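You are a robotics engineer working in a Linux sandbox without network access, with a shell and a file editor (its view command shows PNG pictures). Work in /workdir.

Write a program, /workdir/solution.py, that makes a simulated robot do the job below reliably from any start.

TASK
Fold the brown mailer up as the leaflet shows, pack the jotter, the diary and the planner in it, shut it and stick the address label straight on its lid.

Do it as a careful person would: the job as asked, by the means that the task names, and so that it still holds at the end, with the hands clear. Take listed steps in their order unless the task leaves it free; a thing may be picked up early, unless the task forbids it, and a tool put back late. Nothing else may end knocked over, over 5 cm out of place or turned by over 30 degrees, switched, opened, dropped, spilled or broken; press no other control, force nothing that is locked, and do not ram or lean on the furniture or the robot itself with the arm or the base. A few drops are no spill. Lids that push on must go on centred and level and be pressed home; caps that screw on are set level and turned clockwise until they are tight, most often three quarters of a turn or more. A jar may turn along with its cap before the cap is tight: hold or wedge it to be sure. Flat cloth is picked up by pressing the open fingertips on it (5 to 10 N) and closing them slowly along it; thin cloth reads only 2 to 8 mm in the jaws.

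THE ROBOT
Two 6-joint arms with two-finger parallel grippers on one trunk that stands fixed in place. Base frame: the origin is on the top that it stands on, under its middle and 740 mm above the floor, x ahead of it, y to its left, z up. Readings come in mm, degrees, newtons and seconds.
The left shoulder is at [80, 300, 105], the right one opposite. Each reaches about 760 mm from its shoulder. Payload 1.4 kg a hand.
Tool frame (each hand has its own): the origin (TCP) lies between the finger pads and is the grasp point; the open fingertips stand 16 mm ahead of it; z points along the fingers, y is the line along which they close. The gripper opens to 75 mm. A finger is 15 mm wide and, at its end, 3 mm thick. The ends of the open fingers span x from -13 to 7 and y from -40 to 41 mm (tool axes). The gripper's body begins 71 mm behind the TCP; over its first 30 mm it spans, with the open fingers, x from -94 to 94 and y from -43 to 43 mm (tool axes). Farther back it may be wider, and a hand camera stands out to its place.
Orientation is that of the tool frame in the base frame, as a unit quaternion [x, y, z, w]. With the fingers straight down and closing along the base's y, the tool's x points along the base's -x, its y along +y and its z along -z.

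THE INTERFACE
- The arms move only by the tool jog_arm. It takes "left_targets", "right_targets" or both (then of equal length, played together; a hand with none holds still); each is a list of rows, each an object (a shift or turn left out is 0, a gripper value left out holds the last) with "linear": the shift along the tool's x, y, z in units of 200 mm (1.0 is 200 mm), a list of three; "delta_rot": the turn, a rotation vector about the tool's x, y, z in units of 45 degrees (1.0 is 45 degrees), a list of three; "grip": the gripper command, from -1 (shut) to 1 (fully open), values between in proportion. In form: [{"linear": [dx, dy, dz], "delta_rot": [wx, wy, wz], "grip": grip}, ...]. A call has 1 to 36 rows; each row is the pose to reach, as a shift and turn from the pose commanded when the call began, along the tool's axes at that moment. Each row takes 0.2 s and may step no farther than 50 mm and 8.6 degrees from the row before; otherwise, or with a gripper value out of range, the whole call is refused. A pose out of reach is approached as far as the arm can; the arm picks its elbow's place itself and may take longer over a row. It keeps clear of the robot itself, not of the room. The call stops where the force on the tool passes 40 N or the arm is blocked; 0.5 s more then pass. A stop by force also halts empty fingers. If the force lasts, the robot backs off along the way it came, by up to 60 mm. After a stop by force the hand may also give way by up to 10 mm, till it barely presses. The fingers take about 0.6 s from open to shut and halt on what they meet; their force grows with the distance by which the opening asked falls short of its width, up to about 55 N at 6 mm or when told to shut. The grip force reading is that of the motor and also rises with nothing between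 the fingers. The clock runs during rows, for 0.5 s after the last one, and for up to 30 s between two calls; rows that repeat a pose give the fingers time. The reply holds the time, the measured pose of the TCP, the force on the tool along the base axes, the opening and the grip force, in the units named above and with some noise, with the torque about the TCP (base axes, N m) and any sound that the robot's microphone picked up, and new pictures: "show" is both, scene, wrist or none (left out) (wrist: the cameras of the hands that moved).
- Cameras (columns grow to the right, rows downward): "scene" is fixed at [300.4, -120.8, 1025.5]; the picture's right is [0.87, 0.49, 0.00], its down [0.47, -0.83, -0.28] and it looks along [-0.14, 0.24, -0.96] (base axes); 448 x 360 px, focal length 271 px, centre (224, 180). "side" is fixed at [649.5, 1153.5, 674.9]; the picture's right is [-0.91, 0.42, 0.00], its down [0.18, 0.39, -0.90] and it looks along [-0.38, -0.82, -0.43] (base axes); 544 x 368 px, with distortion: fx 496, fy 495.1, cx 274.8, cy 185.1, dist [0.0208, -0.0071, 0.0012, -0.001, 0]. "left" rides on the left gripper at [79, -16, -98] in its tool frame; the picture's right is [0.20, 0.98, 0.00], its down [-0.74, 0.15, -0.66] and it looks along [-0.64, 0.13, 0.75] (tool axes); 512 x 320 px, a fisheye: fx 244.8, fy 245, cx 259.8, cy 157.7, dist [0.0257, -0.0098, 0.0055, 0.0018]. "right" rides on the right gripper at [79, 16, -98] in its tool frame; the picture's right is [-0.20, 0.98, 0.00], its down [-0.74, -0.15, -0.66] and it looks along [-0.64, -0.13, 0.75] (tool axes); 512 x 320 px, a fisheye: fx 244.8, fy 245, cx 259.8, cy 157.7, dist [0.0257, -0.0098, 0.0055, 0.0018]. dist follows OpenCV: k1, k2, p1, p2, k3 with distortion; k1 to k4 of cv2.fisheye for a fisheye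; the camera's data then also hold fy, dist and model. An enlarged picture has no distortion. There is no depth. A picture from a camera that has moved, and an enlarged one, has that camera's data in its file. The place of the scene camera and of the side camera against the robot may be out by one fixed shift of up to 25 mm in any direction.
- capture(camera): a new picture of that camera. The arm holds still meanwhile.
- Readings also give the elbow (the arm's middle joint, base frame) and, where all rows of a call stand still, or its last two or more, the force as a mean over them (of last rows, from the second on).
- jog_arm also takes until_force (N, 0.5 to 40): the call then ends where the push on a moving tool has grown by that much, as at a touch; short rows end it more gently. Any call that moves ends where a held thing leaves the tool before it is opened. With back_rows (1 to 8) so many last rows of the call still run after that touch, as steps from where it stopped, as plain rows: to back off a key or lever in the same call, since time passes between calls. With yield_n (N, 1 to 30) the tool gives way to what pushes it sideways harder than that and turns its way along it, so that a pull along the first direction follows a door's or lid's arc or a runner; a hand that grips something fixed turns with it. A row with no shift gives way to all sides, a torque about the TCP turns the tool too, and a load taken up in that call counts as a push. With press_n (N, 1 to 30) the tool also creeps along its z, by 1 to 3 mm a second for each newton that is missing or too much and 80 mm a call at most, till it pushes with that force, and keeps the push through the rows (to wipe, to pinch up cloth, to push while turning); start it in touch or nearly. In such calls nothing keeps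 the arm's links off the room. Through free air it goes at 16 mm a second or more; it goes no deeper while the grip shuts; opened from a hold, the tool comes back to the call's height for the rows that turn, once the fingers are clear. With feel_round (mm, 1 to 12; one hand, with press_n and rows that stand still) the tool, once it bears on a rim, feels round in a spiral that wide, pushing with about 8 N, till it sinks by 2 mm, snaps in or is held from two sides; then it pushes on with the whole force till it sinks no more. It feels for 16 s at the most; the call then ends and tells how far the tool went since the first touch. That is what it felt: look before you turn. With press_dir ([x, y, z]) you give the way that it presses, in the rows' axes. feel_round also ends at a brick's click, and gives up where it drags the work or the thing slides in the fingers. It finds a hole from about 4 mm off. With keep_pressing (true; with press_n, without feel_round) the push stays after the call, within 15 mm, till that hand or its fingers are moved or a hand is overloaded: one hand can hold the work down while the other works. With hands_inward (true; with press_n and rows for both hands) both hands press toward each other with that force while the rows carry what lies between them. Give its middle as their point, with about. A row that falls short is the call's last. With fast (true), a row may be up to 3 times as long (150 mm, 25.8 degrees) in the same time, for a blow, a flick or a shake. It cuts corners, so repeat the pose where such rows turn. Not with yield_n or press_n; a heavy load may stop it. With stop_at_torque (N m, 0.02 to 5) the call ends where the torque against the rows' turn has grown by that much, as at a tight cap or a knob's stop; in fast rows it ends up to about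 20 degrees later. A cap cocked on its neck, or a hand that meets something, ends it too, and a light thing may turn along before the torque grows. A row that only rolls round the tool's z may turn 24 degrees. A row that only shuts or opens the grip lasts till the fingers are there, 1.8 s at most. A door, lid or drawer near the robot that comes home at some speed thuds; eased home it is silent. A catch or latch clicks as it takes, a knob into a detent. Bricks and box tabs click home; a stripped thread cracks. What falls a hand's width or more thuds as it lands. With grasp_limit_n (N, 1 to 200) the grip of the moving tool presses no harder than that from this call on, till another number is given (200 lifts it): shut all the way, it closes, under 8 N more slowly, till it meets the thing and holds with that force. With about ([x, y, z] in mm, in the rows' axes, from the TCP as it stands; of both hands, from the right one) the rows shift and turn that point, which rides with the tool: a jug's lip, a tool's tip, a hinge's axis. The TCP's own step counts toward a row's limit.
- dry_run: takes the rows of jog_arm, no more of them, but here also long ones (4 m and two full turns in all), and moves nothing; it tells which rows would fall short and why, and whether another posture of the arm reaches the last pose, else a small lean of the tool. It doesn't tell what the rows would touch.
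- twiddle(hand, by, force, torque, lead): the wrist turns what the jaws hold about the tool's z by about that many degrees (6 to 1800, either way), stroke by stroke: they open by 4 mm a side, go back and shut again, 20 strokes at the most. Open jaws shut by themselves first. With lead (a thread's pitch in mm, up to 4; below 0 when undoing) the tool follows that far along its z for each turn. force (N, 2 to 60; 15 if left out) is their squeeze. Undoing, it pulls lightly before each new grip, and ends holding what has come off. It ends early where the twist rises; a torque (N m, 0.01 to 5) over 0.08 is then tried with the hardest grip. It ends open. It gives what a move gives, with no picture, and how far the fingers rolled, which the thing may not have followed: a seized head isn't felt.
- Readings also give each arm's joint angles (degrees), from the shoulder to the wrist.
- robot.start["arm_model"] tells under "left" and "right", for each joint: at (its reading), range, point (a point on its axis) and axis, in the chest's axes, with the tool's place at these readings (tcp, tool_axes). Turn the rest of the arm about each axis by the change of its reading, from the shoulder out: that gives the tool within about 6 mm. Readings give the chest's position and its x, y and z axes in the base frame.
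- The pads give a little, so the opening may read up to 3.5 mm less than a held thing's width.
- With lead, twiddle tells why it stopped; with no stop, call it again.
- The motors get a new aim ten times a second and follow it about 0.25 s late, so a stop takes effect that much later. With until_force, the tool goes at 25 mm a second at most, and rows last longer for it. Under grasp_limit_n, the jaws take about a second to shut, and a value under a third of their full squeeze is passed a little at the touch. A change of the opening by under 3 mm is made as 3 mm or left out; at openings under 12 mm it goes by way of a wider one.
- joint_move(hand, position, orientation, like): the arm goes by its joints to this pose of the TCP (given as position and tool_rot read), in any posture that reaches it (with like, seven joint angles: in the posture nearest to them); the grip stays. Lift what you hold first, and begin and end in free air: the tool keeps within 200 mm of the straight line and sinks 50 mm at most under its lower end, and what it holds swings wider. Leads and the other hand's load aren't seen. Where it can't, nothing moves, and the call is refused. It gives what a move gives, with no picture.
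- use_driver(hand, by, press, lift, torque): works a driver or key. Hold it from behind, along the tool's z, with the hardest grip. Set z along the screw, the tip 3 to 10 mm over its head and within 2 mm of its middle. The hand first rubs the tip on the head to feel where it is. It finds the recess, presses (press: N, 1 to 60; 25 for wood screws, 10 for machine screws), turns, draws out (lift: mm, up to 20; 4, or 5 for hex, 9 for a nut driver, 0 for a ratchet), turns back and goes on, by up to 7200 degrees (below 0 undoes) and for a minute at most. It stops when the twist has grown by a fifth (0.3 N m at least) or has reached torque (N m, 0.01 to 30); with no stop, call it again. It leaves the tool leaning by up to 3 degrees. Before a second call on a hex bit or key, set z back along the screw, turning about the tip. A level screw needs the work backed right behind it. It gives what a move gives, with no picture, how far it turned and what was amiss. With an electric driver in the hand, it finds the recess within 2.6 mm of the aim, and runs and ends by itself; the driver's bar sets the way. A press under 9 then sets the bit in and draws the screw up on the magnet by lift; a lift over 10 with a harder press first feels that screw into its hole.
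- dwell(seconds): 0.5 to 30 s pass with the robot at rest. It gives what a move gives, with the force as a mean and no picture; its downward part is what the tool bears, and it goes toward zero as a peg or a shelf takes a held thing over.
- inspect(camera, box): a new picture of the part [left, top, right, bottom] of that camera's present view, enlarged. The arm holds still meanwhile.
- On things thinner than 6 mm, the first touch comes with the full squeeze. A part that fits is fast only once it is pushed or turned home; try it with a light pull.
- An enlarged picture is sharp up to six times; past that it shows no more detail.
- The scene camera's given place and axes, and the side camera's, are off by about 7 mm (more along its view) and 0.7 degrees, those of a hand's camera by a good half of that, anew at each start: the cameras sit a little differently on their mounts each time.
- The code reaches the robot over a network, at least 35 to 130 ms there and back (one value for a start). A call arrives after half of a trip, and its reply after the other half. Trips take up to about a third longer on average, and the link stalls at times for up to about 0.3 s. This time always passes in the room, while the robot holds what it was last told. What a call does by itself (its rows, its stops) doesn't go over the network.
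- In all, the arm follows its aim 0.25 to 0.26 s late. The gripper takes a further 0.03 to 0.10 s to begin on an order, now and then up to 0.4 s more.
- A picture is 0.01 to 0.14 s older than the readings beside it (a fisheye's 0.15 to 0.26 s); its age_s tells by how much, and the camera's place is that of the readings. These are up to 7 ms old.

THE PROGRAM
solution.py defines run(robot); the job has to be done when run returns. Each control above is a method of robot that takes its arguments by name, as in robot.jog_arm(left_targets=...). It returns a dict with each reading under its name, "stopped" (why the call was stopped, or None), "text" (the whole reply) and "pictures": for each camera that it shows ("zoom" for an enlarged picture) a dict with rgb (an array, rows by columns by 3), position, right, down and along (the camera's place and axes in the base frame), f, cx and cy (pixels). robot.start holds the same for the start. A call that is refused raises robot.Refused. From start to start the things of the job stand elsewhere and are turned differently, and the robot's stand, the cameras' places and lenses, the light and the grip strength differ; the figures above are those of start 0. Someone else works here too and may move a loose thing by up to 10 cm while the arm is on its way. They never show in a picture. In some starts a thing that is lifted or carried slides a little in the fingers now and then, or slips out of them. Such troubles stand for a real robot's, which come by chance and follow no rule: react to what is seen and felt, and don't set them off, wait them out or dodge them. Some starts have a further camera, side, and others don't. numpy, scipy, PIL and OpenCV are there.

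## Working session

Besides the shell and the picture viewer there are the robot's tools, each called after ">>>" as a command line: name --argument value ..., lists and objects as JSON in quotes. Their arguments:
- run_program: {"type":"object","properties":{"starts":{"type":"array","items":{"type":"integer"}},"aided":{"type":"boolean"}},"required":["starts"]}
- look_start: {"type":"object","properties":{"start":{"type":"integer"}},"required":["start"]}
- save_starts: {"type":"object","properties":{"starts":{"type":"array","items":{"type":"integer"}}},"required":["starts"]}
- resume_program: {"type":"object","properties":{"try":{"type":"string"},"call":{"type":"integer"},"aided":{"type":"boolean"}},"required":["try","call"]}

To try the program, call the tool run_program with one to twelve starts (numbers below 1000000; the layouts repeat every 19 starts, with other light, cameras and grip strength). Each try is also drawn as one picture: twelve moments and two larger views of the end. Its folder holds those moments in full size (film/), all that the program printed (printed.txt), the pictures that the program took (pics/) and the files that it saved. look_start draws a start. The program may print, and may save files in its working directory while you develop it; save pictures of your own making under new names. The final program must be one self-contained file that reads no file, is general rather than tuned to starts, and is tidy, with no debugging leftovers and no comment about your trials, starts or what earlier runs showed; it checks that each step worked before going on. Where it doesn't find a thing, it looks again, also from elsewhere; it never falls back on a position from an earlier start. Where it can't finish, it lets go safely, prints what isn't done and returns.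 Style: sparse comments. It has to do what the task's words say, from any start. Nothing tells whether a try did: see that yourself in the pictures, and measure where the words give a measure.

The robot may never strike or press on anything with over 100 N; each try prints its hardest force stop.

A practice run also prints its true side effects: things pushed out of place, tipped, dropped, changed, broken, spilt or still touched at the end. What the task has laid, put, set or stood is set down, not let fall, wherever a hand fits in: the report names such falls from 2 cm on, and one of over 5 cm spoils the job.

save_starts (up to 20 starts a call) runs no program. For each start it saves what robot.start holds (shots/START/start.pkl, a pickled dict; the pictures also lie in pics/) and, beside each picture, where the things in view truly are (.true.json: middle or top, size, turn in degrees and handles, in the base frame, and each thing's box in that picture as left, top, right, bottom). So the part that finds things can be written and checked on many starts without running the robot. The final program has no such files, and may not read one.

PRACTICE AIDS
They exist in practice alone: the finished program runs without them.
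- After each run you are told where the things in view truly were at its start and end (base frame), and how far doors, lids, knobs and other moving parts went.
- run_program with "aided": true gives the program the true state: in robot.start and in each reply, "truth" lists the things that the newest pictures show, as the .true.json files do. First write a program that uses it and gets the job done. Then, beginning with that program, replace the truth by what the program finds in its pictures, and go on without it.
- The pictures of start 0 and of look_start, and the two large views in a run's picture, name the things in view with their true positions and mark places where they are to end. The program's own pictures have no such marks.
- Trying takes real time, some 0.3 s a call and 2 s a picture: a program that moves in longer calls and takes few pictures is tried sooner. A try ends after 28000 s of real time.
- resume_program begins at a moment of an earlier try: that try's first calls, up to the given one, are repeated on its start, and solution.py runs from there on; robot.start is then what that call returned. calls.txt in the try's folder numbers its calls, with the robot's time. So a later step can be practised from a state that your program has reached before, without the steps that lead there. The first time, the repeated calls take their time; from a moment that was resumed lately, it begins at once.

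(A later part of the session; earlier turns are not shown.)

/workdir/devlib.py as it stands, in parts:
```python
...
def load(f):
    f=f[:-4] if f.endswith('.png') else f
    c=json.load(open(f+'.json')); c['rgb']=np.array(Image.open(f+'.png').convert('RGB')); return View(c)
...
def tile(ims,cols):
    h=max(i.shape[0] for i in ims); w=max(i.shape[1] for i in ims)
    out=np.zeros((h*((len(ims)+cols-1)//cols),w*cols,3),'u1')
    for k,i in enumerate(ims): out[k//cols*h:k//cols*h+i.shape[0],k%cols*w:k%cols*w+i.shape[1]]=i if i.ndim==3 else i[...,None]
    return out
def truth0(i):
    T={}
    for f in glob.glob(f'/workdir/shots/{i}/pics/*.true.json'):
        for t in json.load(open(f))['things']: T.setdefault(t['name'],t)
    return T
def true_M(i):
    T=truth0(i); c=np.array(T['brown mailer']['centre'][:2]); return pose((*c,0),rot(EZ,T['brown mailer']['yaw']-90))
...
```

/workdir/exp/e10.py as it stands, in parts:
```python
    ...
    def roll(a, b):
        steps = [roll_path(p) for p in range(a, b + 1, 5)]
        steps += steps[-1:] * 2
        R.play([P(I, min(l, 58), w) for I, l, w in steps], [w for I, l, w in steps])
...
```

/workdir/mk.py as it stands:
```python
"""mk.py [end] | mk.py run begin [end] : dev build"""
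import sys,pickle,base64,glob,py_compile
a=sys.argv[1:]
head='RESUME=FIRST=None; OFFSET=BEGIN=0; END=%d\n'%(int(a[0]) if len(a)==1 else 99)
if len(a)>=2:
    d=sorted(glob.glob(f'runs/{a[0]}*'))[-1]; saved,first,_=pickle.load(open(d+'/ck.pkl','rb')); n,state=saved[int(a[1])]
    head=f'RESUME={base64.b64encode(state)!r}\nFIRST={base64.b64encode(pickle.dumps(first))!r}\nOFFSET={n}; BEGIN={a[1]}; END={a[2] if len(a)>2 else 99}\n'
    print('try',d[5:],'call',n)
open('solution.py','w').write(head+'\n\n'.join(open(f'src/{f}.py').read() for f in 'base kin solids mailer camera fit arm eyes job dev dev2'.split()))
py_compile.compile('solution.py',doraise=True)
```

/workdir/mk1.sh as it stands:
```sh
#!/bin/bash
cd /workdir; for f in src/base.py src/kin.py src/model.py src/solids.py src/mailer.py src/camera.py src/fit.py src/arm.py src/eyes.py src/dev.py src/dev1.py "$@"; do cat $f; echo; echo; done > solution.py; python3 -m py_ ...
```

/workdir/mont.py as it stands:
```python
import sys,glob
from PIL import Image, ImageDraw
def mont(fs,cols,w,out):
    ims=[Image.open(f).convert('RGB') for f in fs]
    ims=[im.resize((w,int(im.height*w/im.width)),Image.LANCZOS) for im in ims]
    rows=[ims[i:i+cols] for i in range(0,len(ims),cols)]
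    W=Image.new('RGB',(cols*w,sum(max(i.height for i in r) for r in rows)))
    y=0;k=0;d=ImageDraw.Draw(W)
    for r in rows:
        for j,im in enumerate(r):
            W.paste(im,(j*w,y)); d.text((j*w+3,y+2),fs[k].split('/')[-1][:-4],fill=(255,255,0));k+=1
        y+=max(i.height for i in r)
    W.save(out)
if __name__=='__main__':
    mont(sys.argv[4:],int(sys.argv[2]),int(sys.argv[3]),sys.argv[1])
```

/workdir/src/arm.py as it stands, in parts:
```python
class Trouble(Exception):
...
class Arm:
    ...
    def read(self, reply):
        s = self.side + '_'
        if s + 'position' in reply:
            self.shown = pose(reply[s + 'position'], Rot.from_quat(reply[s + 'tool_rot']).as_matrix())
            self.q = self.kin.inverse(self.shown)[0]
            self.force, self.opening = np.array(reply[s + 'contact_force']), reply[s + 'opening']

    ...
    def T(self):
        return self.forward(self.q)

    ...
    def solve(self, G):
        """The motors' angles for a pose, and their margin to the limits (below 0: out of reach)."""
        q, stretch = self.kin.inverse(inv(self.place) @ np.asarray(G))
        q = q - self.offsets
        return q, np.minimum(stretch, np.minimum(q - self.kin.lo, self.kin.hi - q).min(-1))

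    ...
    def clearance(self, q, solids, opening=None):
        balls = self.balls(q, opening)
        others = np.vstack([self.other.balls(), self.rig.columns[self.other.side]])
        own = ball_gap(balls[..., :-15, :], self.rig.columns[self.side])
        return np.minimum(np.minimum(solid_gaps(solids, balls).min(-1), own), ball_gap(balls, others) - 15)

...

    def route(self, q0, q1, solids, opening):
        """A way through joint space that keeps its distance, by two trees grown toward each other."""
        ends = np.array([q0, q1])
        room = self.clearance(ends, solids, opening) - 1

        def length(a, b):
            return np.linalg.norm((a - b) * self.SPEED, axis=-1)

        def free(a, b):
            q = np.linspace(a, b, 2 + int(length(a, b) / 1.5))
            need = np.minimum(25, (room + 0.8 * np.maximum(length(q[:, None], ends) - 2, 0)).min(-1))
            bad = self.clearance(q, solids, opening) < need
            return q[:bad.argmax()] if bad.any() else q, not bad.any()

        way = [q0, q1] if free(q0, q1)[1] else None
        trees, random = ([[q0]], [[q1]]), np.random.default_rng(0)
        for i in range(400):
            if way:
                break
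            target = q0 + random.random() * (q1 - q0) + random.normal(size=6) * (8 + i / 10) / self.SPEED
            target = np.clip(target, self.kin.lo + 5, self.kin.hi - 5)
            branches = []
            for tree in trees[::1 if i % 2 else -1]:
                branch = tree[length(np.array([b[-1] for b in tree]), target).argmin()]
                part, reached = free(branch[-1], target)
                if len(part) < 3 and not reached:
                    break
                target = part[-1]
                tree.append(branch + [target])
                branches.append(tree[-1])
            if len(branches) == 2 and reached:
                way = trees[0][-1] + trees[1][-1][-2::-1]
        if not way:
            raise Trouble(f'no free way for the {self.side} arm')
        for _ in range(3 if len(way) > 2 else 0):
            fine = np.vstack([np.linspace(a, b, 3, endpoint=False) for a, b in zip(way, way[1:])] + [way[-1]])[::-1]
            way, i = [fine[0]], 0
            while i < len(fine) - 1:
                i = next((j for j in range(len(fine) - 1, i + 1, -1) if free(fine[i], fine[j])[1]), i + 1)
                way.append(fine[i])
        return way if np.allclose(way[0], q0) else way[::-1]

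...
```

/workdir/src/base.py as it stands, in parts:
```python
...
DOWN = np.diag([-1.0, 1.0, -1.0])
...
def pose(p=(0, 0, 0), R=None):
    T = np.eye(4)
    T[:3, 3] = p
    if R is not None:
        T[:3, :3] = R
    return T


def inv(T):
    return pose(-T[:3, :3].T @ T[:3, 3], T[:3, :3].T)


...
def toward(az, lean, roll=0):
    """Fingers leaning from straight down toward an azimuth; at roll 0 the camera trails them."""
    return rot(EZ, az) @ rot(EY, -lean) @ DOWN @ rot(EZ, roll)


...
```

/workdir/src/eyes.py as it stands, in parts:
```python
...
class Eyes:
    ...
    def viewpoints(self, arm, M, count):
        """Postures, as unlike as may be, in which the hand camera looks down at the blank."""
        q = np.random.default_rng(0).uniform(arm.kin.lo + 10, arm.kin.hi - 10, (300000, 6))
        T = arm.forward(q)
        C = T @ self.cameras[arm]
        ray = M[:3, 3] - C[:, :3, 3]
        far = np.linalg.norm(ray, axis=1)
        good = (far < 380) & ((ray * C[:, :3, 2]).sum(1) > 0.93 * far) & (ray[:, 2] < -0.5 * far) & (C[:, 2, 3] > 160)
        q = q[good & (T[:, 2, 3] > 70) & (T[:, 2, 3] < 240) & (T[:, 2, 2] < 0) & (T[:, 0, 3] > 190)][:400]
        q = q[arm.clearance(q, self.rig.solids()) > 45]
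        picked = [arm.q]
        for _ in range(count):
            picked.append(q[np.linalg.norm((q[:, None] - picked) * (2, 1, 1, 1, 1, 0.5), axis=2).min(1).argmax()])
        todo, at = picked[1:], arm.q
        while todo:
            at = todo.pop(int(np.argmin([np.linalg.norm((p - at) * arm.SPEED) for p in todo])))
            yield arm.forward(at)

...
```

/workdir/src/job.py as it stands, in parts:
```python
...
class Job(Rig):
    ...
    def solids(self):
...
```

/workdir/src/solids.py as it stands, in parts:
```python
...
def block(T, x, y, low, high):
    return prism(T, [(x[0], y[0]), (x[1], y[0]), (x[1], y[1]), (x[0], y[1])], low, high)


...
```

```bash
cd /workdir && cat src/job.py; cat lg.sh last.sh; cat devlib.py
```

```text
SIGN = {1: '+', -1: '-'}


def panel(M, name, **folds):
    return panel_poses(M, folds)[name]


def level(M):
    return flat_pose(*M[:2, 3], yaw_of(M))


class Job(Rig):
    def __init__(self, robot):
        super().__init__(robot)
        self.M, self.folds, self.edge, self.books, self.held = None, {}, None, {}, None

    def solids(self):
        I, edge = np.eye(4), self.edge or 420
        out = [block(I, (-400, edge), (-900, 900), -40, 0), post((0, 0), 45, 1500), block(I, (-400, -70), (-900, 900), 0, 400),
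               block(I, (-400, edge - 110), (-900, -320), 0, 220), block(I, (-400, edge), (-900, -170), 0, 35),
               block(I, (-400, edge), (390, 900), 0, 80)]
        out += [block(T, (-27, 27), (-43, 43), 0, 16) for T in self.books.values()]
        if self.M is not None:
            out += [prism(T, PANELS[name][3], 0, CARD) for name, T in panel_poses(self.M, self.folds).items()]
        return out

    def rest(self, arm):
        s = 1 if arm is self.left else -1
        arm.travel(pose((470, 540, 190), toward(30, 35)) if s > 0 else pose((500, -330, 190), toward(-4, 35)))

    def wait(self, seconds):
        self.call('dwell', seconds=seconds)

    def survey(self):
        """Finds the blank, then learns from it how far the arms and cameras are out."""
        eyes = self.eyes
        self.rest(self.left)
        self.find_blank()
        view = eyes.scene(apply(self.M, [(x, y, 0) for x in (-297, 124) for y in (-236, 236)]), 10)
        M = self.M
        scene = refine(view, lambda u: (nudged(view.T, u * SCENE_ERRORS), M, {}), np.zeros(6), (12, 8, 4, 3))[1]
        sights, u = [], np.zeros(43)
        for arm in self.arms:
            for G in eyes.viewpoints(arm, M, 8):
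                try:
                    arm.travel(G)
                except Trouble:
                    continue
                seen = eyes.hand(arm)

                def state(v):
                    return nudged(seen.T, v * (15, 15, 15, 4, 4, 4)), M, {}

                edges = refine(seen, state, align(seen, state, 6))[1]
                if edges.good > max(70, 0.7 * edges.expected):
                    sights.append(edges)
            self.rest(arm)
        u, self.M = eyes.adjust(M, scene, sights, u)
        for arm in self.arms:
            arm.goal = arm.T
        for e in sights:
            e.view.T = eyes.camera(e.view.arm, e.view.q)
        self.edge = eyes.table_edge([e.view for e in sights])
        self.note('calibration', len(sights), u[:34].reshape(2, -1) * ARM_ERRORS, self.edge)

    def find_blank(self):
        view = self.eyes.scene()
        best = None
        for yaw in (-25, 0, 25):
            def state(u):
                return view.T, flat_pose(*(vec(230, 170, yaw) + u * (80, 80, 20))), {}
            u, edges = refine(view, state, align(view, state, 3, (10, 4)), (6, 4))
            if best is None or edges.good > best[0]:
                best = edges.good, state(u)[1]
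        self.M = best[1]

    def book_grasp(self, arm, T):
        """The better of the two ways to take a book across its width."""
        grasps = [T @ pose((0, 0, 19), toward(az, 0)) for az in (90, -90)]
        return max(grasps, key=lambda G: arm.solve(G)[1] - abs(arm.solve(G)[0][5]) / 10)

    def carry_book(self, arm, name, target, height):
        G = self.book_grasp(arm, self.books[name])
        hold = inv(self.books[name]) @ G
        arm.travel(arm.eased(shift(G, (0, 0, 55))), 75)
        arm.line(G)
        arm.grip(0)
        end = max((target @ flat_pose(0, 0, a) @ hold for a in (0, 180)), key=lambda P: arm.solve(P)[1])
        up = [arm.eased(shift(P, (0, 0, height + 19 - P[2, 3]))) for P in (G, end)]
        arm.line(up[0])
        self.books[name] = target
        arm.follow(list(arm.forward(np.linspace(arm.solve(up[0])[0], arm.solve(up[1])[0], 25))))
        arm.line(end, step=10)
        arm.grip(66)
        arm.withdraw(55)

    def clear_table(self):
        self.find_books()
        spots = [flat_pose(self.edge - 55, y, 90) for y in (-480, -395, -310)]
        for name, T in list(self.books.items()):
            if apply(T, [(x, y, 0) for x in (-27, 27) for y in (-43, 43)])[:, 1].max() > -190:
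                self.carry_book(self.right, name, spots.pop(0), 45)
        self.rest(self.right)

    def slide_blank(self):
        """Draws the flat blank forward with the fingertips until the front wall juts over the table's edge."""
        arm, target = self.left, flat_pose(0, 150, -22)
        target[0, 3] = self.edge + 34 - apply(target, (124, -72, 0))[0]
        for _ in range(5):
            self.look()
            off = apply(self.M, (124, -72, 0)) - apply(target, (124, -72, 0))
            if abs(off[0]) < 6 and abs(off[1]) < 20 and abs(yaw_of(self.M) - yaw_of(target)) < 4:
                return
            hold = pose((-10, 0, CARD + 16), toward(0, 0))
            arm.travel(arm.eased(shift(self.M @ hold, (0, 0, 35))), 75)
            arm.line(shift(self.M @ hold, (0, 0, 1)), step=10)
            path = [arm.goal] * 6 + stepped([arm.goal, shift(target @ hold, (0, 0, 1))], 8, 2)
            arm.follow(path, hold=3, press_n=5)
            arm.line(shift(arm.goal, (0, 0, 45)))
            self.rest(arm)
        raise Trouble('the blank does not follow the fingers')

    def raise_front(self):
        arm, M = self.right, self.M
        hold = pose((112, -72, CARD / 2), aim(rot(EZ, 133) @ EX, y=EZ))

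        def at(a):
            return shift(panel(M, 'front', front=a) @ hold, (0, 0, min(4, a / 15)))

        arm.travel(at(25) @ pose((0, 0, -45)), 75)
        arm.line(at(25), step=10)
        if arm.grip(0) < 1:
            raise Trouble('the front wall is not between the fingers')
        arm.follow([at(a) for a in range(30, 121, 5)], hold=15)
        arm.follow([at(a) for a in range(115, 69, -5)])
        arm.grip(50)
        arm.withdraw()
        self.folds['front'] = 63
        self.rest(arm)

    def take_front(self, y, lean, angle):
        """The left hand takes the front wall from above; self.held is its pose on that wall."""
        arm, M = self.left, level(self.M)
        self.held = pose((104, y, CARD / 2), aim(rot(EZ, 180 + np.sign(y) * lean) @ EX, x=np.sign(y) * EY))
        G = panel(M, 'front', front=angle) @ self.held
        slack = (panel(M, 'front', **self.folds) @ self.held - G)[:3, 3] * (1, 1, 0)
        G = shift(G, slack)
        arm.travel(arm.eased(G @ pose((0, 0, -55))), 60)
        arm.line(G, step=10)
        if arm.grip(0) < 1:
            raise Trouble('the front wall is not between the fingers')
        self.M, self.folds['front'] = shift(M, slack), angle

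    def holder_pose(self, M, angle=None):
        return panel(M, 'front', front=self.folds['front'] if angle is None else angle) @ self.held

    def move_box(self, *goals, lift=2):
        path = stepped([self.M, *goals], 10, 4)
        self.left.follow([shift(self.holder_pose(M), (0, 0, lift)) for M in path] + [self.holder_pose(path[-1])], hold=1)
        self.M = goals[-1]

    def let_go(self):
        self.left.grip(50)
        self.left.withdraw(55)
        self.held = None

    def set_front(self):
        self.look('front')
        self.take_front(45, 12, 80)
        self.move_box(flat_pose(340, 120, 0))
        self.left.follow([shift(self.holder_pose(self.M, a), (0, 0, 2)) for a in range(85, 146, 5)])
        self.wait(25)
        self.left.follow([shift(self.holder_pose(self.M, a), (0, 0, 2)) for a in range(140, 84, -5)])
        self.folds['front'] = 85

    def raise_back(self):
        arm, M = self.right, level(self.M)
        self.move_box(M @ hinge(vec(0, 236, 0), -EX, 20), lift=0)
        self.look(tilted=True)
        hold = pose((-99, -133, CARD / 2), aim(rot(EZ, 67) @ EX, x=EX))
        G = panel(self.M, 'back ear-', **self.folds) @ hold
        arm.travel(G @ pose((0, 0, -45)), 55)
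        arm.line(G, step=10)
        if arm.grip(0) < 1:
            raise Trouble('the back ear is not between the fingers')
        self.let_go()
        self.rest(self.left)

        def box(t, pitch):
            return M @ flat_pose(-60 * t, 0, -12 * t) @ hinge(vec(59, 0, 0), EY, pitch)

        def at(a, t, pitch):
            return panel(box(t, pitch), 'back', back=a) @ hold

        arm.line(at(0, 0, 34), step=8, turn=4)
        arm.follow([at(a, min(1, a / 70), np.interp(a, (0, 90), (34, 23))) for a in range(5, 146, 5)], hold=1)
        self.M, self.folds['back'] = box(1, 23), 140
        self.look('back', tilted=True)
        self.wait(30)
        arm.follow([at(a, 1, np.interp(a, (80, 110), (9, 23))) for a in range(140, 79, -5)], hold=1)
        arm.grip(40)
        arm.withdraw()
        self.M, self.folds['back'] = box(1, 0), 78
        self.rest(arm)

    def hold_for(self, s):
        self.look('front', 'back', 'lid')
        if s > 0:
            self.take_front(72, 15, 85)
            self.move_box(flat_pose(275, 150, -110))
            self.let_go()
            self.look('front', 'back', 'lid')
        self.take_front(-s * 72, 15, 85)
        self.move_box(flat_pose(260, 150, -30) if s < 0 else flat_pose(275, 150, 170))
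        self.left.settle()
        self.left.line(shift(self.left.goal, (0, 0, -2)))

    def fold_ear(self, s, end):
        arm, name, back = self.right, f'{end} ear{SIGN[s]}', end == 'back'
        self.look('back', 'lid')

        def at(a):
            k = max(a, 0) / 140
            az, lean, roll, width = (100 - 4 * k, 60 - 15 * k, 55 * k - 25, 70 - 32 * k) if back else (80, 45, 0, 0)
            R = toward(-s * az, lean, -s * roll)
            p = apply(panel(self.M, name, **{**self.folds, name: a}), (-96 if back else 92, s * 134, -4))
            return tip_at(p, self.M[:3, :3] @ R, (-2, -np.sign(R[0, 1]) * width / 2, 16)), width

        G, width = at(-25)
        arm.travel(G @ pose((0, 0, -55)), width)
        arm.line(G, step=10)
        arm.follow(*map(list, zip(*(at(a) for a in range(-15, 146, 8)))), hold=1)
        self.wait(4)
        arm.follow(*map(list, zip(*(at(a) for a in range(135, 44, -15)))))
        arm.withdraw(70)
        self.folds[name] = 85
        self.look(name)

    def roll_side(self, s):
        arm, M, tag = self.right, level(self.M), SIGN[s]

        def at(u, z, lean, width):
            R = rot(EX, -s * lean) @ rot(EY, 30) @ aim(-EZ, x=EX)
            return M @ tip_at((6, s * (98 + u), z), R, (-2, -s * np.sign(R[1, 1]) * width / 2, 16))

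        def rolled(phi):
            c, n = math.cos(math.radians(phi)), math.sin(math.radians(phi))
            inner = vec(-6.5 * phi / 180, 66.8) + 42 * vec(-n, c) + 1.5 * vec(c, n)
            span = inner - vec(1.5, np.interp(phi, (45, 90, 135, 180), (45, 42, 33, 24.8)))
            width = float(np.linalg.norm(span))
            return at(*inner, min(58, heading(span * (-1, 1))), width), width

        pressed = self.left.goal
        tilted = M @ hinge(vec(0, -s * (236 if s < 0 else 100), 0), s * EX, 11)
        self.left.line(tilted @ inv(M) @ shift(pressed, (0, 0, 2)), step=6)
        self.M = tilted
        arm.travel(at(170, 60, 58, 0), 0)
        arm.line(at(165, 36, 58, 0), at(100, 34, 58, 0), step=10)
        self.left.line(pressed, step=6)
        self.M = M
        arm.follow([at(105 * math.cos(a), 105 * math.sin(a), 60 - 6 * a, 0) for a in np.radians(range(23, 96, 6))], hold=1)
        self.folds['outer' + tag] = 88
        self.look('outer' + tag)
        widths = [10, 20, 30, 40, 50, 58, 58]
        arm.follow([at(-9, 104, 50 + w / 8, w) for w in widths], widths)
        arm.follow(*map(list, zip(*(rolled(phi) for phi in range(20, 181, 5)))), hold=2)
        self.look('outer' + tag)
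        arm.grip(0, hold=3)
        self.folds.update({'outer' + tag: 90, 'top' + tag: 90, 'inner' + tag: 90, 'front': 88, 'back': 88})
        arm.grip(40)
        arm.withdraw(70)
        self.let_go()
        self.look('back', 'lid')

    def steps(self):
        yield self.survey,
        yield self.clear_table,
        yield self.slide_blank,
        yield self.raise_front,
        yield self.set_front,
        yield self.raise_back,
        for s in (-1, 1):
            yield self.hold_for, s
            yield self.fold_ear, s, 'back'
            yield self.fold_ear, s, 'front'
            yield self.roll_side, s
#!/bin/bash
# lg.sh [run] : notes and stops of a run
cd /workdir; for d in $(ls -d runs/${1:-$(ls runs | sort -V | tail -1 | cut -c1-3)}*); do echo $d; grep -v '^\[[0-9]*\] [lr] ' $d/log.txt | cut -c1-${W:-230}; done
#!/bin/bash
# last.sh [cols] [width] [skip] : log and montage of the newest run
cd /workdir; d=$(ls -d runs/* | sort -V | tail -1); echo $d; cut -c1-260 $d/log.txt | tail -n ${N:-60}
python3 mont.py v/a.png ${1:-4} ${2:-448} $(ls $d/pics/*.png | grep -v '/000_' | tail -n ${3:-12})
import json,pickle,glob,sys,os
from PIL import Image
for _f in ("base","kin","model","solids","mailer","camera","fit","arm","eyes"): exec(open(f'/workdir/src/{_f}.py').read())
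def load(f):
    f=f[:-4] if f.endswith('.png') else f
    c=json.load(open(f+'.json')); c['rgb']=np.array(Image.open(f+'.png').convert('RGB')); return View(c)
def save(im,f='v/a.png'): Image.fromarray(im).save(f)
def tile(ims,cols):
    h=max(i.shape[0] for i in ims); w=max(i.shape[1] for i in ims)
    out=np.zeros((h*((len(ims)+cols-1)//cols),w*cols,3),'u1')
    for k,i in enumerate(ims): out[k//cols*h:k//cols*h+i.shape[0],k%cols*w:k%cols*w+i.shape[1]]=i if i.ndim==3 else i[...,None]
    return out
def truth0(i):
    T={}
    for f in glob.glob(f'/workdir/shots/{i}/pics/*.true.json'):
        for t in json.load(open(f))['things']: T.setdefault(t['name'],t)
    return T
def true_M(i):
    T=truth0(i); c=np.array(T['brown mailer']['centre'][:2]); return pose((*c,0),rot(EZ,T['brown mailer']['yaw']-90))
np.set_printoptions(precision=1,suppress=True,linewidth=200)
def overlay(v,C,M,folds,edges=None,k=1):
    im=(v.rgb*(0.6+0.4*v.clear[...,None])).astype('u1'); im=cv2.resize(im,None,fx=k,fy=k,interpolation=cv2.INTER_CUBIC)
    for n,T in panel_poses(M,folds).items():
        cv2.polylines(im,[np.round(((np.clip(v.project(apply(T,CORNERS[n]),C),-2e3,2e3)+.5)*k-.5)*16).astype('i4')],True,(0,255,255),1,cv2.LINE_AA,4)
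    if edges is not None:
        for a,b in (edges.found+.5)*k: cv2.circle(im,(int(a),int(b)),1,(255,0,0),-1)
    return im
```

```bash
cd /workdir && python3 - <<'E'
import re
s=open('src/eyes.py').read()
s=s.replace("""good = (far < 380) & ((ray * C[:, :3, 2]).sum(1) > 0.93 * far) & (ray[:, 2] < -0.5 * far) & (C[:, 2, 3] > 160)
        q = q[good & (T[:, 2, 3] > 70) & (T[:, 2, 3] < 240) & (T[:, 2, 2] < 0) & (T[:, 0, 3] > 190)][:400]
        q = q[arm.clearance(q, self.rig.solids()) > 45]
""","""good = (far < 470) & ((ray * C[:, :3, 2]).sum(1) > 0.92 * far) & (ray[:, 2] < -0.4 * far) & (C[:, 2, 3] > 140)
        good &= (T[:, 2, 3] > 70) & (T[:, 2, 3] < 260) & (T[:, 2, 2] < 0) & (T[:, 0, 3] > 170)
        q, far = q[good][:1500], far[good][:1500]
        roomy = arm.clearance(q, self.rig.solids()) > 35
        q, far = q[roomy], far[roomy]
        q = q[far <= max(380, np.sort(far)[:60][-1])]
""")
open('src/eyes.py','w').write(s)
E
cat > t_vp.py <<'E'
from devlib import *
exec(open('src/job.py').read())
class R: pass
for i in (0,1,7,15):
    r=R(); r.start=pickle.load(open(f'shots/{i}/start.pkl','rb'))
    j=Job(r); j.M=true_M(i)
    j.left.q=j.left.solve(pose((470, 540, 190), toward(30, 35)))[0]
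    for arm in j.arms:
        t=__import__('time').time()
        G=list(j.eyes.viewpoints(arm,j.M,8)); print(i,arm.side,round(__import__('time').time()-t,1),[tuple(g[:3,3].round().astype(int).tolist()) for g in G])
E
python3 t_vp.py
```

```text
0 left 0.5 [(223, 213, 123), (238, 160, 167), (175, 18, 124), (199, 157, 83), (278, 171, 88), (349, 253, 134), (174, 149, 169), (350, 87, 119)]
0 right 0.4 [(287, 56, 93), (210, 101, 77), (210, 101, 77), (210, 101, 77), (210, 101, 77), (179, 161, 161), (280, 190, 145), (180, 182, 165)]
1 left 0.4 [(334, 97, 156), (175, 18, 124), (238, 160, 166), (319, 321, 161), (287, 320, 74), (404, 141, 104), (245, 253, 82), (174, 149, 169)]
1 right 0.3 [(287, 56, 93), (210, 102, 77), (210, 102, 77), (210, 102, 77), (179, 161, 161), (230, 183, 136), (280, 189, 145), (285, 98, 135)]
7 left 0.4 [(411, 218, 222), (334, 296, 195), (312, 173, 123), (281, 49, 170), (340, 193, 159), (310, 258, 72), (250, 226, 219), (275, 379, 197)]
7 right 0.5 [(210, 101, 77), (263, 193, 72), (352, 166, 229), (342, 190, 138), (279, 189, 145), (229, 183, 136), (305, 183, 157), (440, 151, 134)]
15 left 0.4 [(303, 272, 89), (275, 142, 138), (209, 161, 90), (225, 298, 71), (334, 291, 187), (283, 281, 98), (275, 247, 160), (276, 380, 196)]
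15 right 0.3 [(179, 161, 161), (182, 231, 145), (259, 250, 116), (284, 258, 105), (306, 183, 156), (404, 178, 166), (263, 193, 72), (352, 166, 229)]
```

View /workdir/start0/pics/000_scene.png

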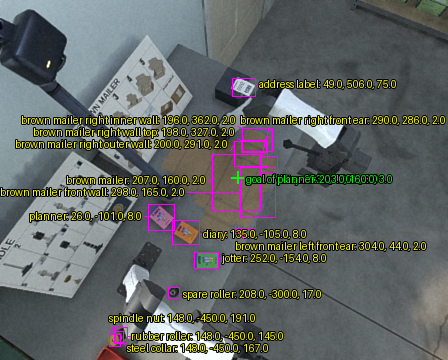

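```bash
cd /workdir && python3 - <<'E'
s=open('src/eyes.py').read()
a=s.index("        q = np.random.default_rng(0).uniform(arm.kin.lo + 10")
b=s.index("        picked = [arm.q]")
s=s[:a]+"""        angles = np.random.default_rng(0).uniform((0, 0, 0, 200, -70, -70), (360, 65, 360, 400, 70, 70), (20000, 6))
        C = np.tile(np.eye(4), (len(angles), 1, 1))
        C[:, :3, :3] = Rot.from_euler('ZYZ', angles[:, :3], degrees=True).as_matrix() @ DOWN
        C[:, :3, 3] = M[:3, 3] + angles[:, 3:] * (0, 1, 1) @ np.roll(np.eye(3), -1, 1) - angles[:, 3:4] * C[:, :3, 2]
        T = C @ inv(self.cameras[arm])
        q, margin = arm.solve(T)
        q = q[(margin > 8) & (T[:, 2, 3] > 70) & (T[:, 2, 2] < 0) & (T[:, 0, 3] > 170) & (C[:, 2, 3] > 150)][:400]
        q = q[arm.clearance(q, self.rig.solids()) > 38]
"""+s[b:]
s=s.replace("angles[:, 3:] * (0, 1, 1) @ np.roll(np.eye(3), -1, 1)","np.c_[angles[:, 4:], np.zeros(len(C))]")
s=s.replace("for _ in range(count):","for _ in range(min(count, len(q))):")
open('src/eyes.py','w').write(s)
E
python3 t_vp.py
```

```text
0 left 0.1 [(240, 291, 74), (260, 159, 111), (256, 95, 112), (184, 84, 218), (263, 144, 100), (203, 109, 79), (260, 143, 108), (271, 249, 145)]
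0 right 0.1 [(186, 115, 119), (174, 180, 70), (171, 212, 85), (258, 180, 96), (213, 195, 105), (195, 82, 82), (246, 47, 86), (259, 125, 72)]
1 left 0.1 [(268, 162, 94), (214, 122, 74), (183, 49, 134), (278, 119, 112), (246, 194, 157), (301, 213, 169), (261, 179, 102), (174, 100, 115)]
1 right 0.1 [(219, 112, 77), (247, 153, 102), (176, 194, 84), (209, 178, 89), (203, 205, 88), (181, 189, 88), (314, 101, 94), (291, 156, 73)]
7 left 0.1 [(210, 156, 84), (233, 53, 144), (286, 185, 102), (267, 332, 88), (242, 316, 103), (317, 148, 91), (293, 351, 187), (262, 219, 154)]
7 right 0.1 [(209, 111, 122), (211, 164, 92), (256, 161, 81), (308, 237, 128), (248, 124, 90), (269, 104, 99), (329, 211, 108), (379, 105, 87)]
15 left 0.1 [(318, 298, 97), (281, 226, 72), (203, 320, 104), (262, 263, 110), (302, 311, 108), (187, 287, 92), (275, 242, 151), (277, 403, 150)]
15 right 0.1 [(192, 132, 117), (206, 132, 115), (235, 109, 149), (316, 187, 86), (303, 190, 133), (195, 255, 151), (236, 232, 96), (202, 250, 116)]
```

```bash
cd /workdir && python3 mk.py 6
```

```text
(no output)
```

>>> run_program --starts '[1]' --aided true

```text
start 1: the program ran to its end; ended at 180 s after 79 calls; force stops 0; side effects: none; picture: runs/026_start1/film.png
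truly, at the start (base frame, mm): brown mailer middle [240.0, 153.0, 2.0], turned 84.0 degrees; jotter middle [303.0, -129.0, 8.0], turned 105.0 degrees; brown mailer inside top [236.0, 154.0, 3.0], turned 84.0 degrees; diary middle [193.0, -196.0, 8.0], turned 93.0 degrees; planner middle [83.0, -112.0, 8.0], turned 106.0 degrees; address label middle [217.0, 475.0, 75.0], turned 107.0 degrees; brown mailer right front ear middle [341.0, 265.0, 2.0], turned to -0.0 degrees (shut 90.0, open 0.0); spare roller middle [258.0, -350.0, 17.0], turned 90.0 degrees; brown mailer right wall top middle [256.0, 319.0, 2.0], turned to 0.0 degrees (shut 90.0, open 0.0); brown mailer right outer wall middle [253.0, 284.0, 2.0], turned to -0.0 degrees (shut 90.0, open 0.0); brown mailer right inner wall middle [259.0, 354.0, 2.0], turned to 0.0 degrees (shut 90.0, open 0.0); brown mailer front wall middle [331.0, 144.0, 2.0], turned to 0.0 degrees (shut 90.0, open 0.0); brown mailer right back ear middle [162.0, 283.0, 2.0], turned to 0.0 degrees (shut 90.0, open 0.0); nylon spacer middle [198.0, -500.0, 122.0], turned 90.0 degrees; rubber roller middle [198.0, -500.0, 145.0], turned 90.0 degrees; worn roller middle [198.0, -500.0, 99.0], turned 90.0 degrees
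truly, at the end (base frame, mm): brown mailer middle [240.0, 153.0, 2.0], turned 84.0 degrees; jotter middle [337.0, -485.0, 8.0], turned 90.0 degrees; brown mailer inside top [236.0, 154.0, 3.0], turned 84.0 degrees; diary middle [337.0, -401.0, 8.0], turned 90.0 degrees; planner middle [340.0, -317.0, 8.0], turned 89.0 degrees; address label middle [217.0, 475.0, 75.0], turned 107.0 degrees; spare roller middle [258.0, -350.0, 17.0], turned 90.0 degrees; nylon spacer middle [198.0, -500.0, 76.0], turned 90.0 degrees; rubber roller middle [198.0, -500.0, 53.0], turned 90.0 degrees; worn roller middle [198.0, -500.0, 99.0], turned 90.0 degrees; nylon spacer middle [198.0, -500.0, 122.0], turned 90.0 degrees; rubber roller middle [198.0, -500.0, 145.0], turned 90.0 degrees; brown mailer left inner wall middle [220.0, -48.0, 2.0], turned to 0.0 degrees (shut 90.0, open 0.0); brown mailer right inner wall middle [259.0, 354.0, 2.0], turned to 0.0 degrees (shut 90.0, open 0.0); brown mailer left wall top middle [223.0, -13.0, 2.0], turned to 0.0 degrees (shut 90.0, open 0.0); label feeder middle [176.0, 462.0, 38.0], turned 107.0 degrees
truly, parts that move: brown mailer right front ear turns from 90 (shut) to 0 (open) degrees: -0 at the start, -0 to -0 on the way, -0 at the end; brown mailer right wall top turns from 90 (shut) to 0 (open) degrees: 0 at the start, 0 to 0 on the way, 0 at the end; brown mailer right outer wall turns from 90 (shut) to 0 (open) degrees: -0 at the start, -0 to -0 on the way, -0 at the end; brown mailer right inner wall turns from 90 (shut) to 0 (open) degrees: 0 at the start, 0 to 0 on the way, 0 at the end; brown mailer front wall turns from 90 (shut) to 0 (open) degrees: 0 at the start, 0 to 0 on the way, 0 at the end; brown mailer right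 back ear turns from 90 (shut) to 0 (open) degrees: 0 at the start, 0 to 0 on the way, 0 at the end; brown mailer left inner wall turns from 90 (shut) to 0 (open) degrees: 0 at the start, 0 to 0 on the way, 0 at the end; brown mailer left front ear turns from 90 (shut) to 0 (open) degrees: -0 at the start, -0 to -0 on the way, -0 at the end
EXC
```

```bash
cd /workdir && ./lg.sh; tail -12 runs/026*/log.txt
```

```text
runs/026_start1
[0] #### stage 0 survey
[48] # calibration 15 [[0.6, 0.4, 0.7, 0.4, 4.0, -5.0, 5.1, -3.1, -2.0, 0.0, -0.9, 0.2, 1.0, 0.6, 0.2, -0.3, -0.2], [0.4, 0.5, 0.2, 1.6, 1.0, -4.4, 7.4, 9.3, -0.7, -0.2, -0.6, 0.3, -0.8, -11.4, 0.1, 0.2, 0.0]] 396.0
[49] # gauge (0,5,0) 1 t0,0
[49] #### stage 1 clear_table
[79] # ution.py", line 817, in rest
    arm.travel(pose((470, 540, 190), toward(30, 35)) if s > 0 else pose((500, -330, 190), toward(-4, 35)))
    ~~~~~~~~~~^^^^^^^^^^^^^^^^^^^^^^^^^^^^^^^^^^^^^^^^^^^^^^^^^^^^^^^^^^^^^^^^^^^^^^^^^^^^^^^^^^^^^^^^^^^^
  File "solution.py", line 631, in travel
    way = self.route(self.q, q1, self.rig.solids(), self.opening)
  File "solution.py", line 615, in route
    raise Trouble(f'no free way for the {self.side} arm')
<run_path>.Trouble: no free way for the right arm

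[77] r 178.0 [340, -310, 21] e [-1, 0, 2] 1 F [0, 0, 0] o 53.0 
[78] r 178.9 [339, -311, 20] e [-2, -1, 1] 0 F [-2, 1, 0] o 66.0 
[79] r 180.3 [340, -311, 73] e [-1, -1, -1] 0 F [0, 1, -2] o 66.0 
[79] # ution.py", line 817, in rest
    arm.travel(pose((470, 540, 190), toward(30, 35)) if s > 0 else pose((500, -330, 190), toward(-4, 35)))
    ~~~~~~~~~~^^^^^^^^^^^^^^^^^^^^^^^^^^^^^^^^^^^^^^^^^^^^^^^^^^^^^^^^^^^^^^^^^^^^^^^^^^^^^^^^^^^^^^^^^^^^
  File "solution.py", line 631, in travel
    way = self.route(self.q, q1, self.rig.solids(), self.opening)
  File "solution.py", line 615, in route
    raise Trouble(f'no free way for the {self.side} arm')
<run_path>.Trouble: no free way for the right arm
```

```bash
cd /workdir && python3 - <<'E'
from devlib import *
for i in range(19):
    T=truth0(i)
    g=lambda n: tuple(int(v) for v in T[n]['centre'][:2]) if n in T else None
    sp=[g(n) for n in T if 'spindle' in n or 'rubber roller' in n or 'worn' in n or 'spacer' in n][:1]
    print(i,g('brown mailer'),int(T['brown mailer']['yaw']-90),'roll',g('spare roller'),'sp',sp,[(g(n),int(T[n]['yaw'])) for n in ('jotter','diary','planner') if n in T],g('address label'))
print(sorted({n for i in range(19) for n in truth0(i) if 'brown' not in n}))
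E
```

```text
0 (207, 160) 3 roll (208, -300) sp [(148, -450)] [((252, -154), 119), ((135, -105), 88), ((26, -101), 79)] (49, 506)
1 (240, 153) -6 roll (258, -350) sp [(198, -500)] [((303, -129), 105), ((193, -196), 93), ((83, -112), 106)] (217, 475)
2 (249, 128) 28 roll (258, -350) sp [(198, -500)] [((296, -147), 74), ((179, -147), 99), ((71, -163), 81)] (236, 465)
3 (256, 107) 1 roll (258, -350) sp [(198, -500)] [((296, -214), 100), ((177, -162), 73), ((56, -124), 72)] (224, 481)
4 (182, 125) 10 roll (208, -350) sp [(148, -500)] [((239, -173), 91), ((135, -195), 86), ((5, -100), 99)] (235, 454)
5 (212, 170) -5 roll (258, -300) sp [(198, -450)] [((317, -94), 109), ((195, -138), 87), ((74, -103), 85)] (176, 510)
6 (216, 123) 29 roll (258, -350) sp [(198, -500)] [((300, -150), 106), ((176, -170), 88), ((64, -151), 82)] (332, 460)
7 (288, 221) -1 roll (258, -300) sp [(198, -450)] [((296, -102), 99), ((126, 10), 69), ((162, -106), 127)] (135, 531)
8 (193, 184) 8 roll (208, -300) sp [(148, -450)] [((260, -97), 101), ((144, -147), 116), ((15, -160), 57)] (156, 511)
9 (257, 202) 4 roll (208, -300) sp [] [((284, -107), 90), ((173, -138), 80), ((7, -160), 92)] (253, 509)
10 (219, 213) 3 roll (208, -300) sp [(148, -450)] [((268, -135), 68), ((149, -94), 77), ((39, -91), 91)] (281, 514)
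11 (262, 120) -1 roll (258, -350) sp [(198, -500)] [((304, -189), 109), ((186, -187), 75), ((99, -70), 92)] (305, 462)
12 (265, 202) 8 roll (258, -300) sp [(198, -450)] [((298, -125), 80), ((114, -23), 87), ((146, -182), 92)] (141, 469)
13 (225, 146) -27 roll (258, -350) sp [(198, -500)] [((309, -163), 114), ((193, -162), 112), ((48, -132), 107)] (215, 479)
14 (283, 122) -2 roll (258, -350) sp [(198, -500)] [((299, -169), 81), ((191, -157), 87), ((39, -104), 64)] (192, 459)
15 (234, 311) -19 roll (208, -200) sp [(148, -350)] [((272, -33), 70), ((130, -33), 72), ((22, 116), 82)] (121, 635)
16 (215, 157) -2 roll (258, -350) sp [(198, -500)] [((292, -185), 91), ((171, -195), 84), ((55, -119), 73)] (317, 451)
17 (219, 159) 5 roll (208, -300) sp [(148, -450)] [((280, -141), 99), ((164, -113), 58), ((12, -161), 81)] (240, 514)
18 (234, 171) -4 roll (208, -300) sp [(148, -450)] [((255, -159), 106), ((142, -140), 112), ((30, -107), 93)] (65, 536)
['address label', 'diary', 'jotter', 'label feeder', 'nylon spacer', 'planner', 'rubber roller', 'spare roller', 'spindle nut', 'steel collar', 'worn roller']
```

View /workdir/runs/026_start1/film.png

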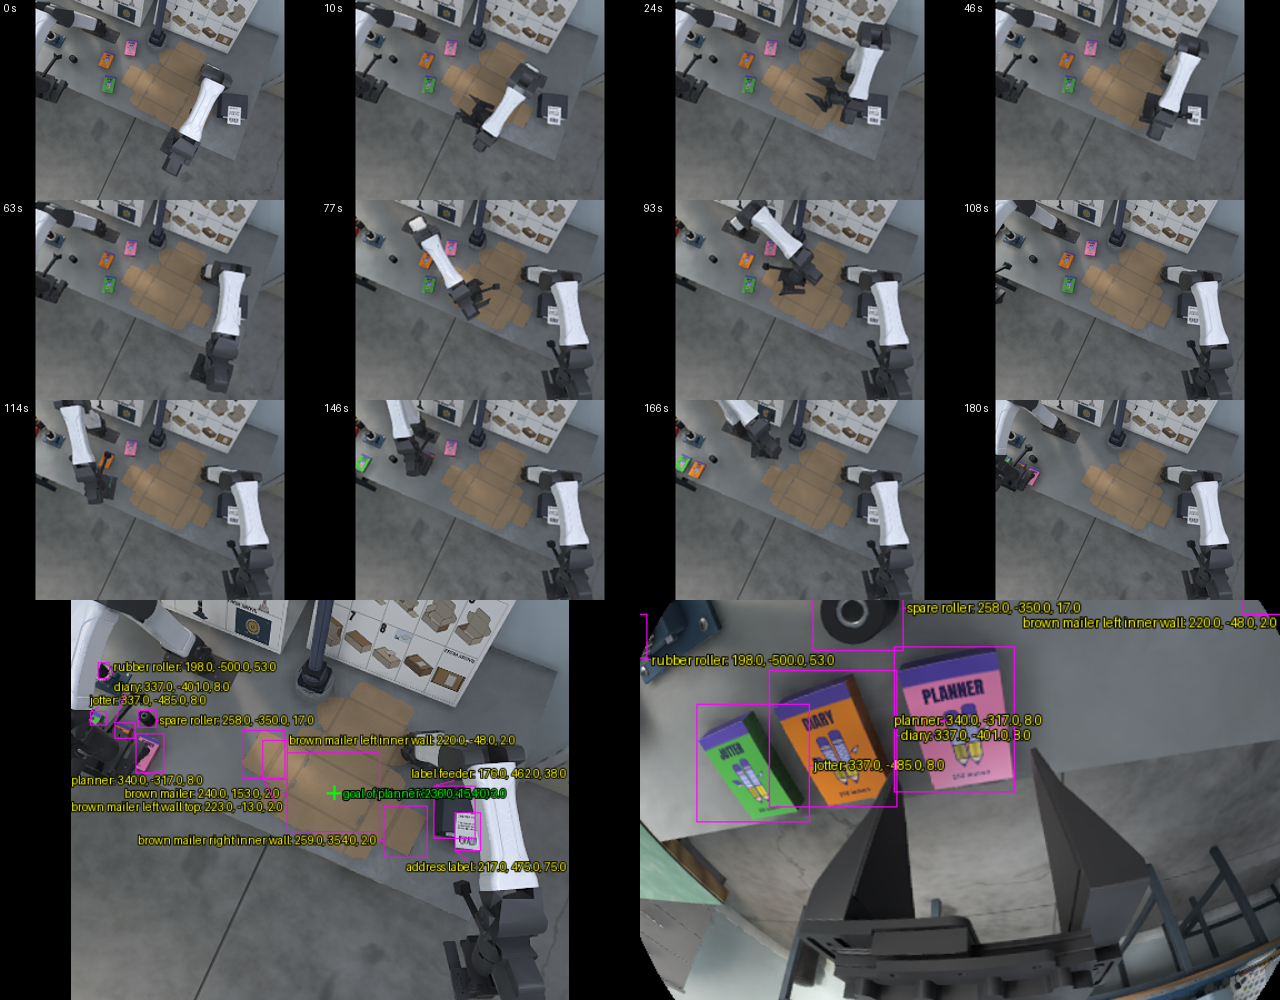

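```bash
cd /workdir && python3 - <<'E'
s=open('src/job.py').read()
s=s.replace("block(I, (-400, edge - 110), (-900, -320), 0, 220)","block(I, (-400, edge - 150), (-900, -400), 0, 210)")
s=s.replace("pose((500, -330, 190), toward(-4, 35))","pose((500, -270, 190), toward(4, 35))")
open('src/job.py','w').write(s)
s=open('src/arm.py').read()
s=s.replace("def route(self, q0, q1, solids, opening):","def route(self, q0, q1, solids, opening, berth=25):")
s=s.replace("need = np.minimum(25, (room","need = np.minimum(berth, (room")
s=s.replace("""        if not way:
            raise Trouble(f'no free""","""        if not way and berth > 10:
            return self.route(q0, q1, solids, opening, 10)
        if not way:
            raise Trouble(f'no free""")
s=s.replace("for i in range(400):","for i in range(250):")
open('src/arm.py','w').write(s)
E
python3 mk.py 026 1 6
```

```text
try 026_start1 call 49
```

>>> resume_program --try "026_start1" --call 49 --aided true

```text
start 1: the program ran to its end; ended at 263 s after 65 calls; force stops 0; side effects: none; picture: runs/027_start1/film.png
truly, at the start (base frame, mm): brown mailer middle [240.0, 153.0, 2.0], turned 84.0 degrees; jotter middle [303.0, -129.0, 8.0], turned 105.0 degrees; brown mailer inside top [236.0, 154.0, 3.0], turned 84.0 degrees; diary middle [193.0, -196.0, 8.0], turned 93.0 degrees; planner middle [83.0, -112.0, 8.0], turned 106.0 degrees; address label middle [217.0, 475.0, 75.0], turned 107.0 degrees; brown mailer right front ear middle [341.0, 265.0, 2.0], turned to -0.0 degrees (shut 90.0, open 0.0); spare roller middle [258.0, -350.0, 17.0], turned 90.0 degrees; brown mailer right wall top middle [256.0, 319.0, 2.0], turned to 0.0 degrees (shut 90.0, open 0.0); brown mailer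 right outer wall middle [253.0, 284.0, 2.0], turned to -0.0 degrees (shut 90.0, open 0.0); brown mailer right inner wall middle [259.0, 354.0, 2.0], turned to 0.0 degrees (shut 90.0, open 0.0); brown mailer front wall middle [331.0, 144.0, 2.0], turned to 0.0 degrees (shut 90.0, open 0.0); brown mailer right back ear middle [162.0, 283.0, 2.0], turned to 0.0 degrees (shut 90.0, open 0.0); nylon spacer middle [198.0, -500.0, 122.0], turned 90.0 degrees; rubber roller middle [198.0, -500.0, 145.0], turned 90.0 degrees; worn roller middle [198.0, -500.0, 99.0], turned 90.0 degrees
truly, at the end (base frame, mm): brown mailer middle [329.0, 146.0, 2.0], turned 75.0 degrees; jotter middle [336.0, -486.0, 8.0], turned 90.0 degrees; brown mailer inside top [325.0, 147.0, 3.0], turned 75.0 degrees; diary middle [338.0, -403.0, 8.0], turned 90.0 degrees; planner middle [338.0, -316.0, 8.0], turned 89.0 degrees; address label middle [217.0, 475.0, 75.0], turned 107.0 degrees; brown mailer right inner wall middle [380.0, 341.0, 2.0], turned to 0.0 degrees (shut 90.0, open 0.0); spare roller middle [258.0, -350.0, 17.0], turned 90.0 degrees; brown mailer right wall top middle [371.0, 307.0, 2.0], turned to 0.0 degrees (shut 90.0, open 0.0); brown mailer right outer wall middle [362.0, 272.0, 2.0], turned to -0.0 degrees (shut 90.0, open 0.0); label feeder middle [176.0, 462.0, 38.0], turned 107.0 degrees; brown mailer right front ear middle [447.0, 240.0, 2.0], turned to 0.0 degrees (shut 90.0, open 0.0); brown mailer left front ear middle [386.0, 6.0, 2.0], turned to 0.0 degrees (shut 90.0, open 0.0); brown mailer right back ear middle [273.0, 286.0, 2.0], turned to 0.1 degrees (shut 90.0, open 0.0); brown mailer left inner wall middle [278.0, -50.0, 2.0], turned to 0.0 degrees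 (shut 90.0, open 0.0); rubber roller middle [198.0, -500.0, 145.0], turned 90.0 degrees
truly, parts that move: brown mailer right front ear turns from 90 (shut) to 0 (open) degrees: -0 at the start, -0 to -0 on the way, 0 at the end; brown mailer right wall top turns from 90 (shut) to 0 (open) degrees: 0 at the start, 0 to 0 on the way, 0 at the end; brown mailer right outer wall turns from 90 (shut) to 0 (open) degrees: -0 at the start, -0 to -0 on the way, -0 at the end; brown mailer right inner wall turns from 90 (shut) to 0 (open) degrees: 0 at the start, 0 to 0 on the way, 0 at the end; brown mailer front wall turns from 90 (shut) to 0 (open) degrees: 0 at the start, 0 to 0.1 on the way, 0.1 at the end; brown mailer right back ear turns from 90 (shut) to 0 (open) degrees: 0 at the start, 0 to 0.1 on the way, 0.1 at the end; brown mailer left inner wall turns from 90 (shut) to 0 (open) degrees: 0 at the start, 0 to 0 on the way, 0 at the end; brown mailer left front ear turns from 90 (shut) to 0 (open) degrees: -0 at the start, -0 to -0 on the way, 0 at the end
EXC
```

```bash
cd /workdir && sed -n '/stage 2/,$p' runs/027*/log.txt | cut -c1-170 | head -50
```

```text
[79] #### stage 2 slide_blank
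[80] # look 81 was (239,160,0) -5 t0,0 is (239,161,0) -5 t0,-0 
[81] l 177.5 [230, 160, 55] e [2, -1, 0] 0 F [3, -1, 0] o 74.9 
[82] l 178.8 [230, 162, 22] e [1, 0, 1] 0 F [0, 0, 2] o 74.9 
[83] l 184.0 [316, 160, 16] e [-17, 6, -4] 4 F [-5, 0, 5] o 74.9 
[84] l 185.1 [333, 151, 54] e [1, -3, -11] 0 F [-1, -1, -2] o 74.9 
[85] l 190.5 [471, 543, 191] e [1, 3, 1] 0 F [-2, -2, -2] o 74.9 
[86] l 191.5 [469, 540, 188] e [-1, 0, -2] 0 F [3, 1, 1] o 74.9 
[87] # look 88 was (239,161,0) -5 t0,-0 is (292,159,1) -9 t-0,0 
[88] l 196.9 [282, 159, 56] e [0, -1, 1] 0 F [1, 0, -1] o 74.9 
[89] l 198.3 [280, 160, 23] e [-2, -1, 2] 0 F [0, 0, 1] o 74.9 
[90] l 202.1 [317, 157, 15] e [-16, 4, -5] 4 F [-4, 3, 5] o 74.9 
[91] l 203.2 [331, 151, 53] e [-2, -3, -12] 0 F [1, -1, -1] o 74.9 
[92] l 208.6 [469, 540, 193] e [-1, 0, 3] 0 F [-5, -3, -3] o 74.9 
[93] l 209.5 [470, 539, 192] e [0, -1, 2] 0 F [0, 0, 0] o 74.9 
[94] # look 95 was (292,159,1) -9 t-0,0 is (311,157,1) -11 t-0,0 
[95] l 215.0 [303, 159, 52] e [3, 1, -2] 0 F [2, -1, 0] o 74.9 
[96] l 215.9 [300, 159, 54] e [0, 0, 0] 0 F [2, 0, 0] o 74.9 
[97] l 217.3 [297, 160, 22] e [-4, 1, 2] 0 F [0, 1, 2] o 74.9 
[98] l 220.8 [315, 160, 15] e [-18, 6, -5] 4 F [-4, 0, 6] o 74.9 
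[99] l 222.0 [329, 153, 54] e [-4, -1, -11] 0 F [0, 0, -2] o 74.9 
[100] l 227.4 [472, 541, 192] e [2, 1, 2] 0 F [0, 0, -1] o 74.9 
[101] l 228.3 [469, 539, 189] e [-1, -1, -1] 0 F [4, 2, 2] o 74.9 
[102] # look 103 was (311,157,1) -11 t-0,0 is (321,155,1) -13 t-0,0 
[103] l 233.8 [313, 158, 54] e [2, 0, 0] 0 F [3, 0, -1] o 74.9 
[104] l 235.2 [313, 158, 23] e [2, 1, 2] 0 F [0, 0, 0] o 74.9 
[105] l 238.5 [322, 158, 15] e [-11, 4, -5] 3 F [-2, 1, 6] o 74.9 
[106] l 239.7 [335, 153, 54] e [2, -1, -11] 0 F [0, 0, 0] o 74.9 
[107] l 245.1 [470, 540, 191] e [0, 0, 1] 0 F [0, 0, 1] o 74.9 
[108] # look 109 was (321,155,1) -13 t-0,0 is (324,155,1) -13 t-0,0 
[109] l 250.5 [315, 157, 55] e [1, 0, 1] 0 F [1, 1, 1] o 74.9 
[110] l 251.9 [314, 157, 22] e [0, 0, 1] 0 F [1, 0, 2] o 74.9 
[111] l 255.2 [320, 158, 15] e [-13, 5, -5] 3 F [-3, 0, 6] o 74.9 
[112] l 256.4 [331, 151, 54] e [-1, -2, -11] 0 F [-1, 0, -1] o 74.9 
[113] l 261.8 [471, 541, 193] e [1, 1, 3] 0 F [-2, -2, -1] o 74.9 
[114] l 262.7 [470, 540, 188] e [0, 0, -2] 0 F [3, 2, 1] o 74.9 
[114] # Traceback (most recent call last):
  File "solution.py", line 1251, in run
    step(*args)
    ~~~~^^^^^^^
  File "solution.py", line 913, in slide_blank
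    raise Trouble('the blank does not follow the fingers')
<run_path>.Trouble: the blank does not follow the fingers
```

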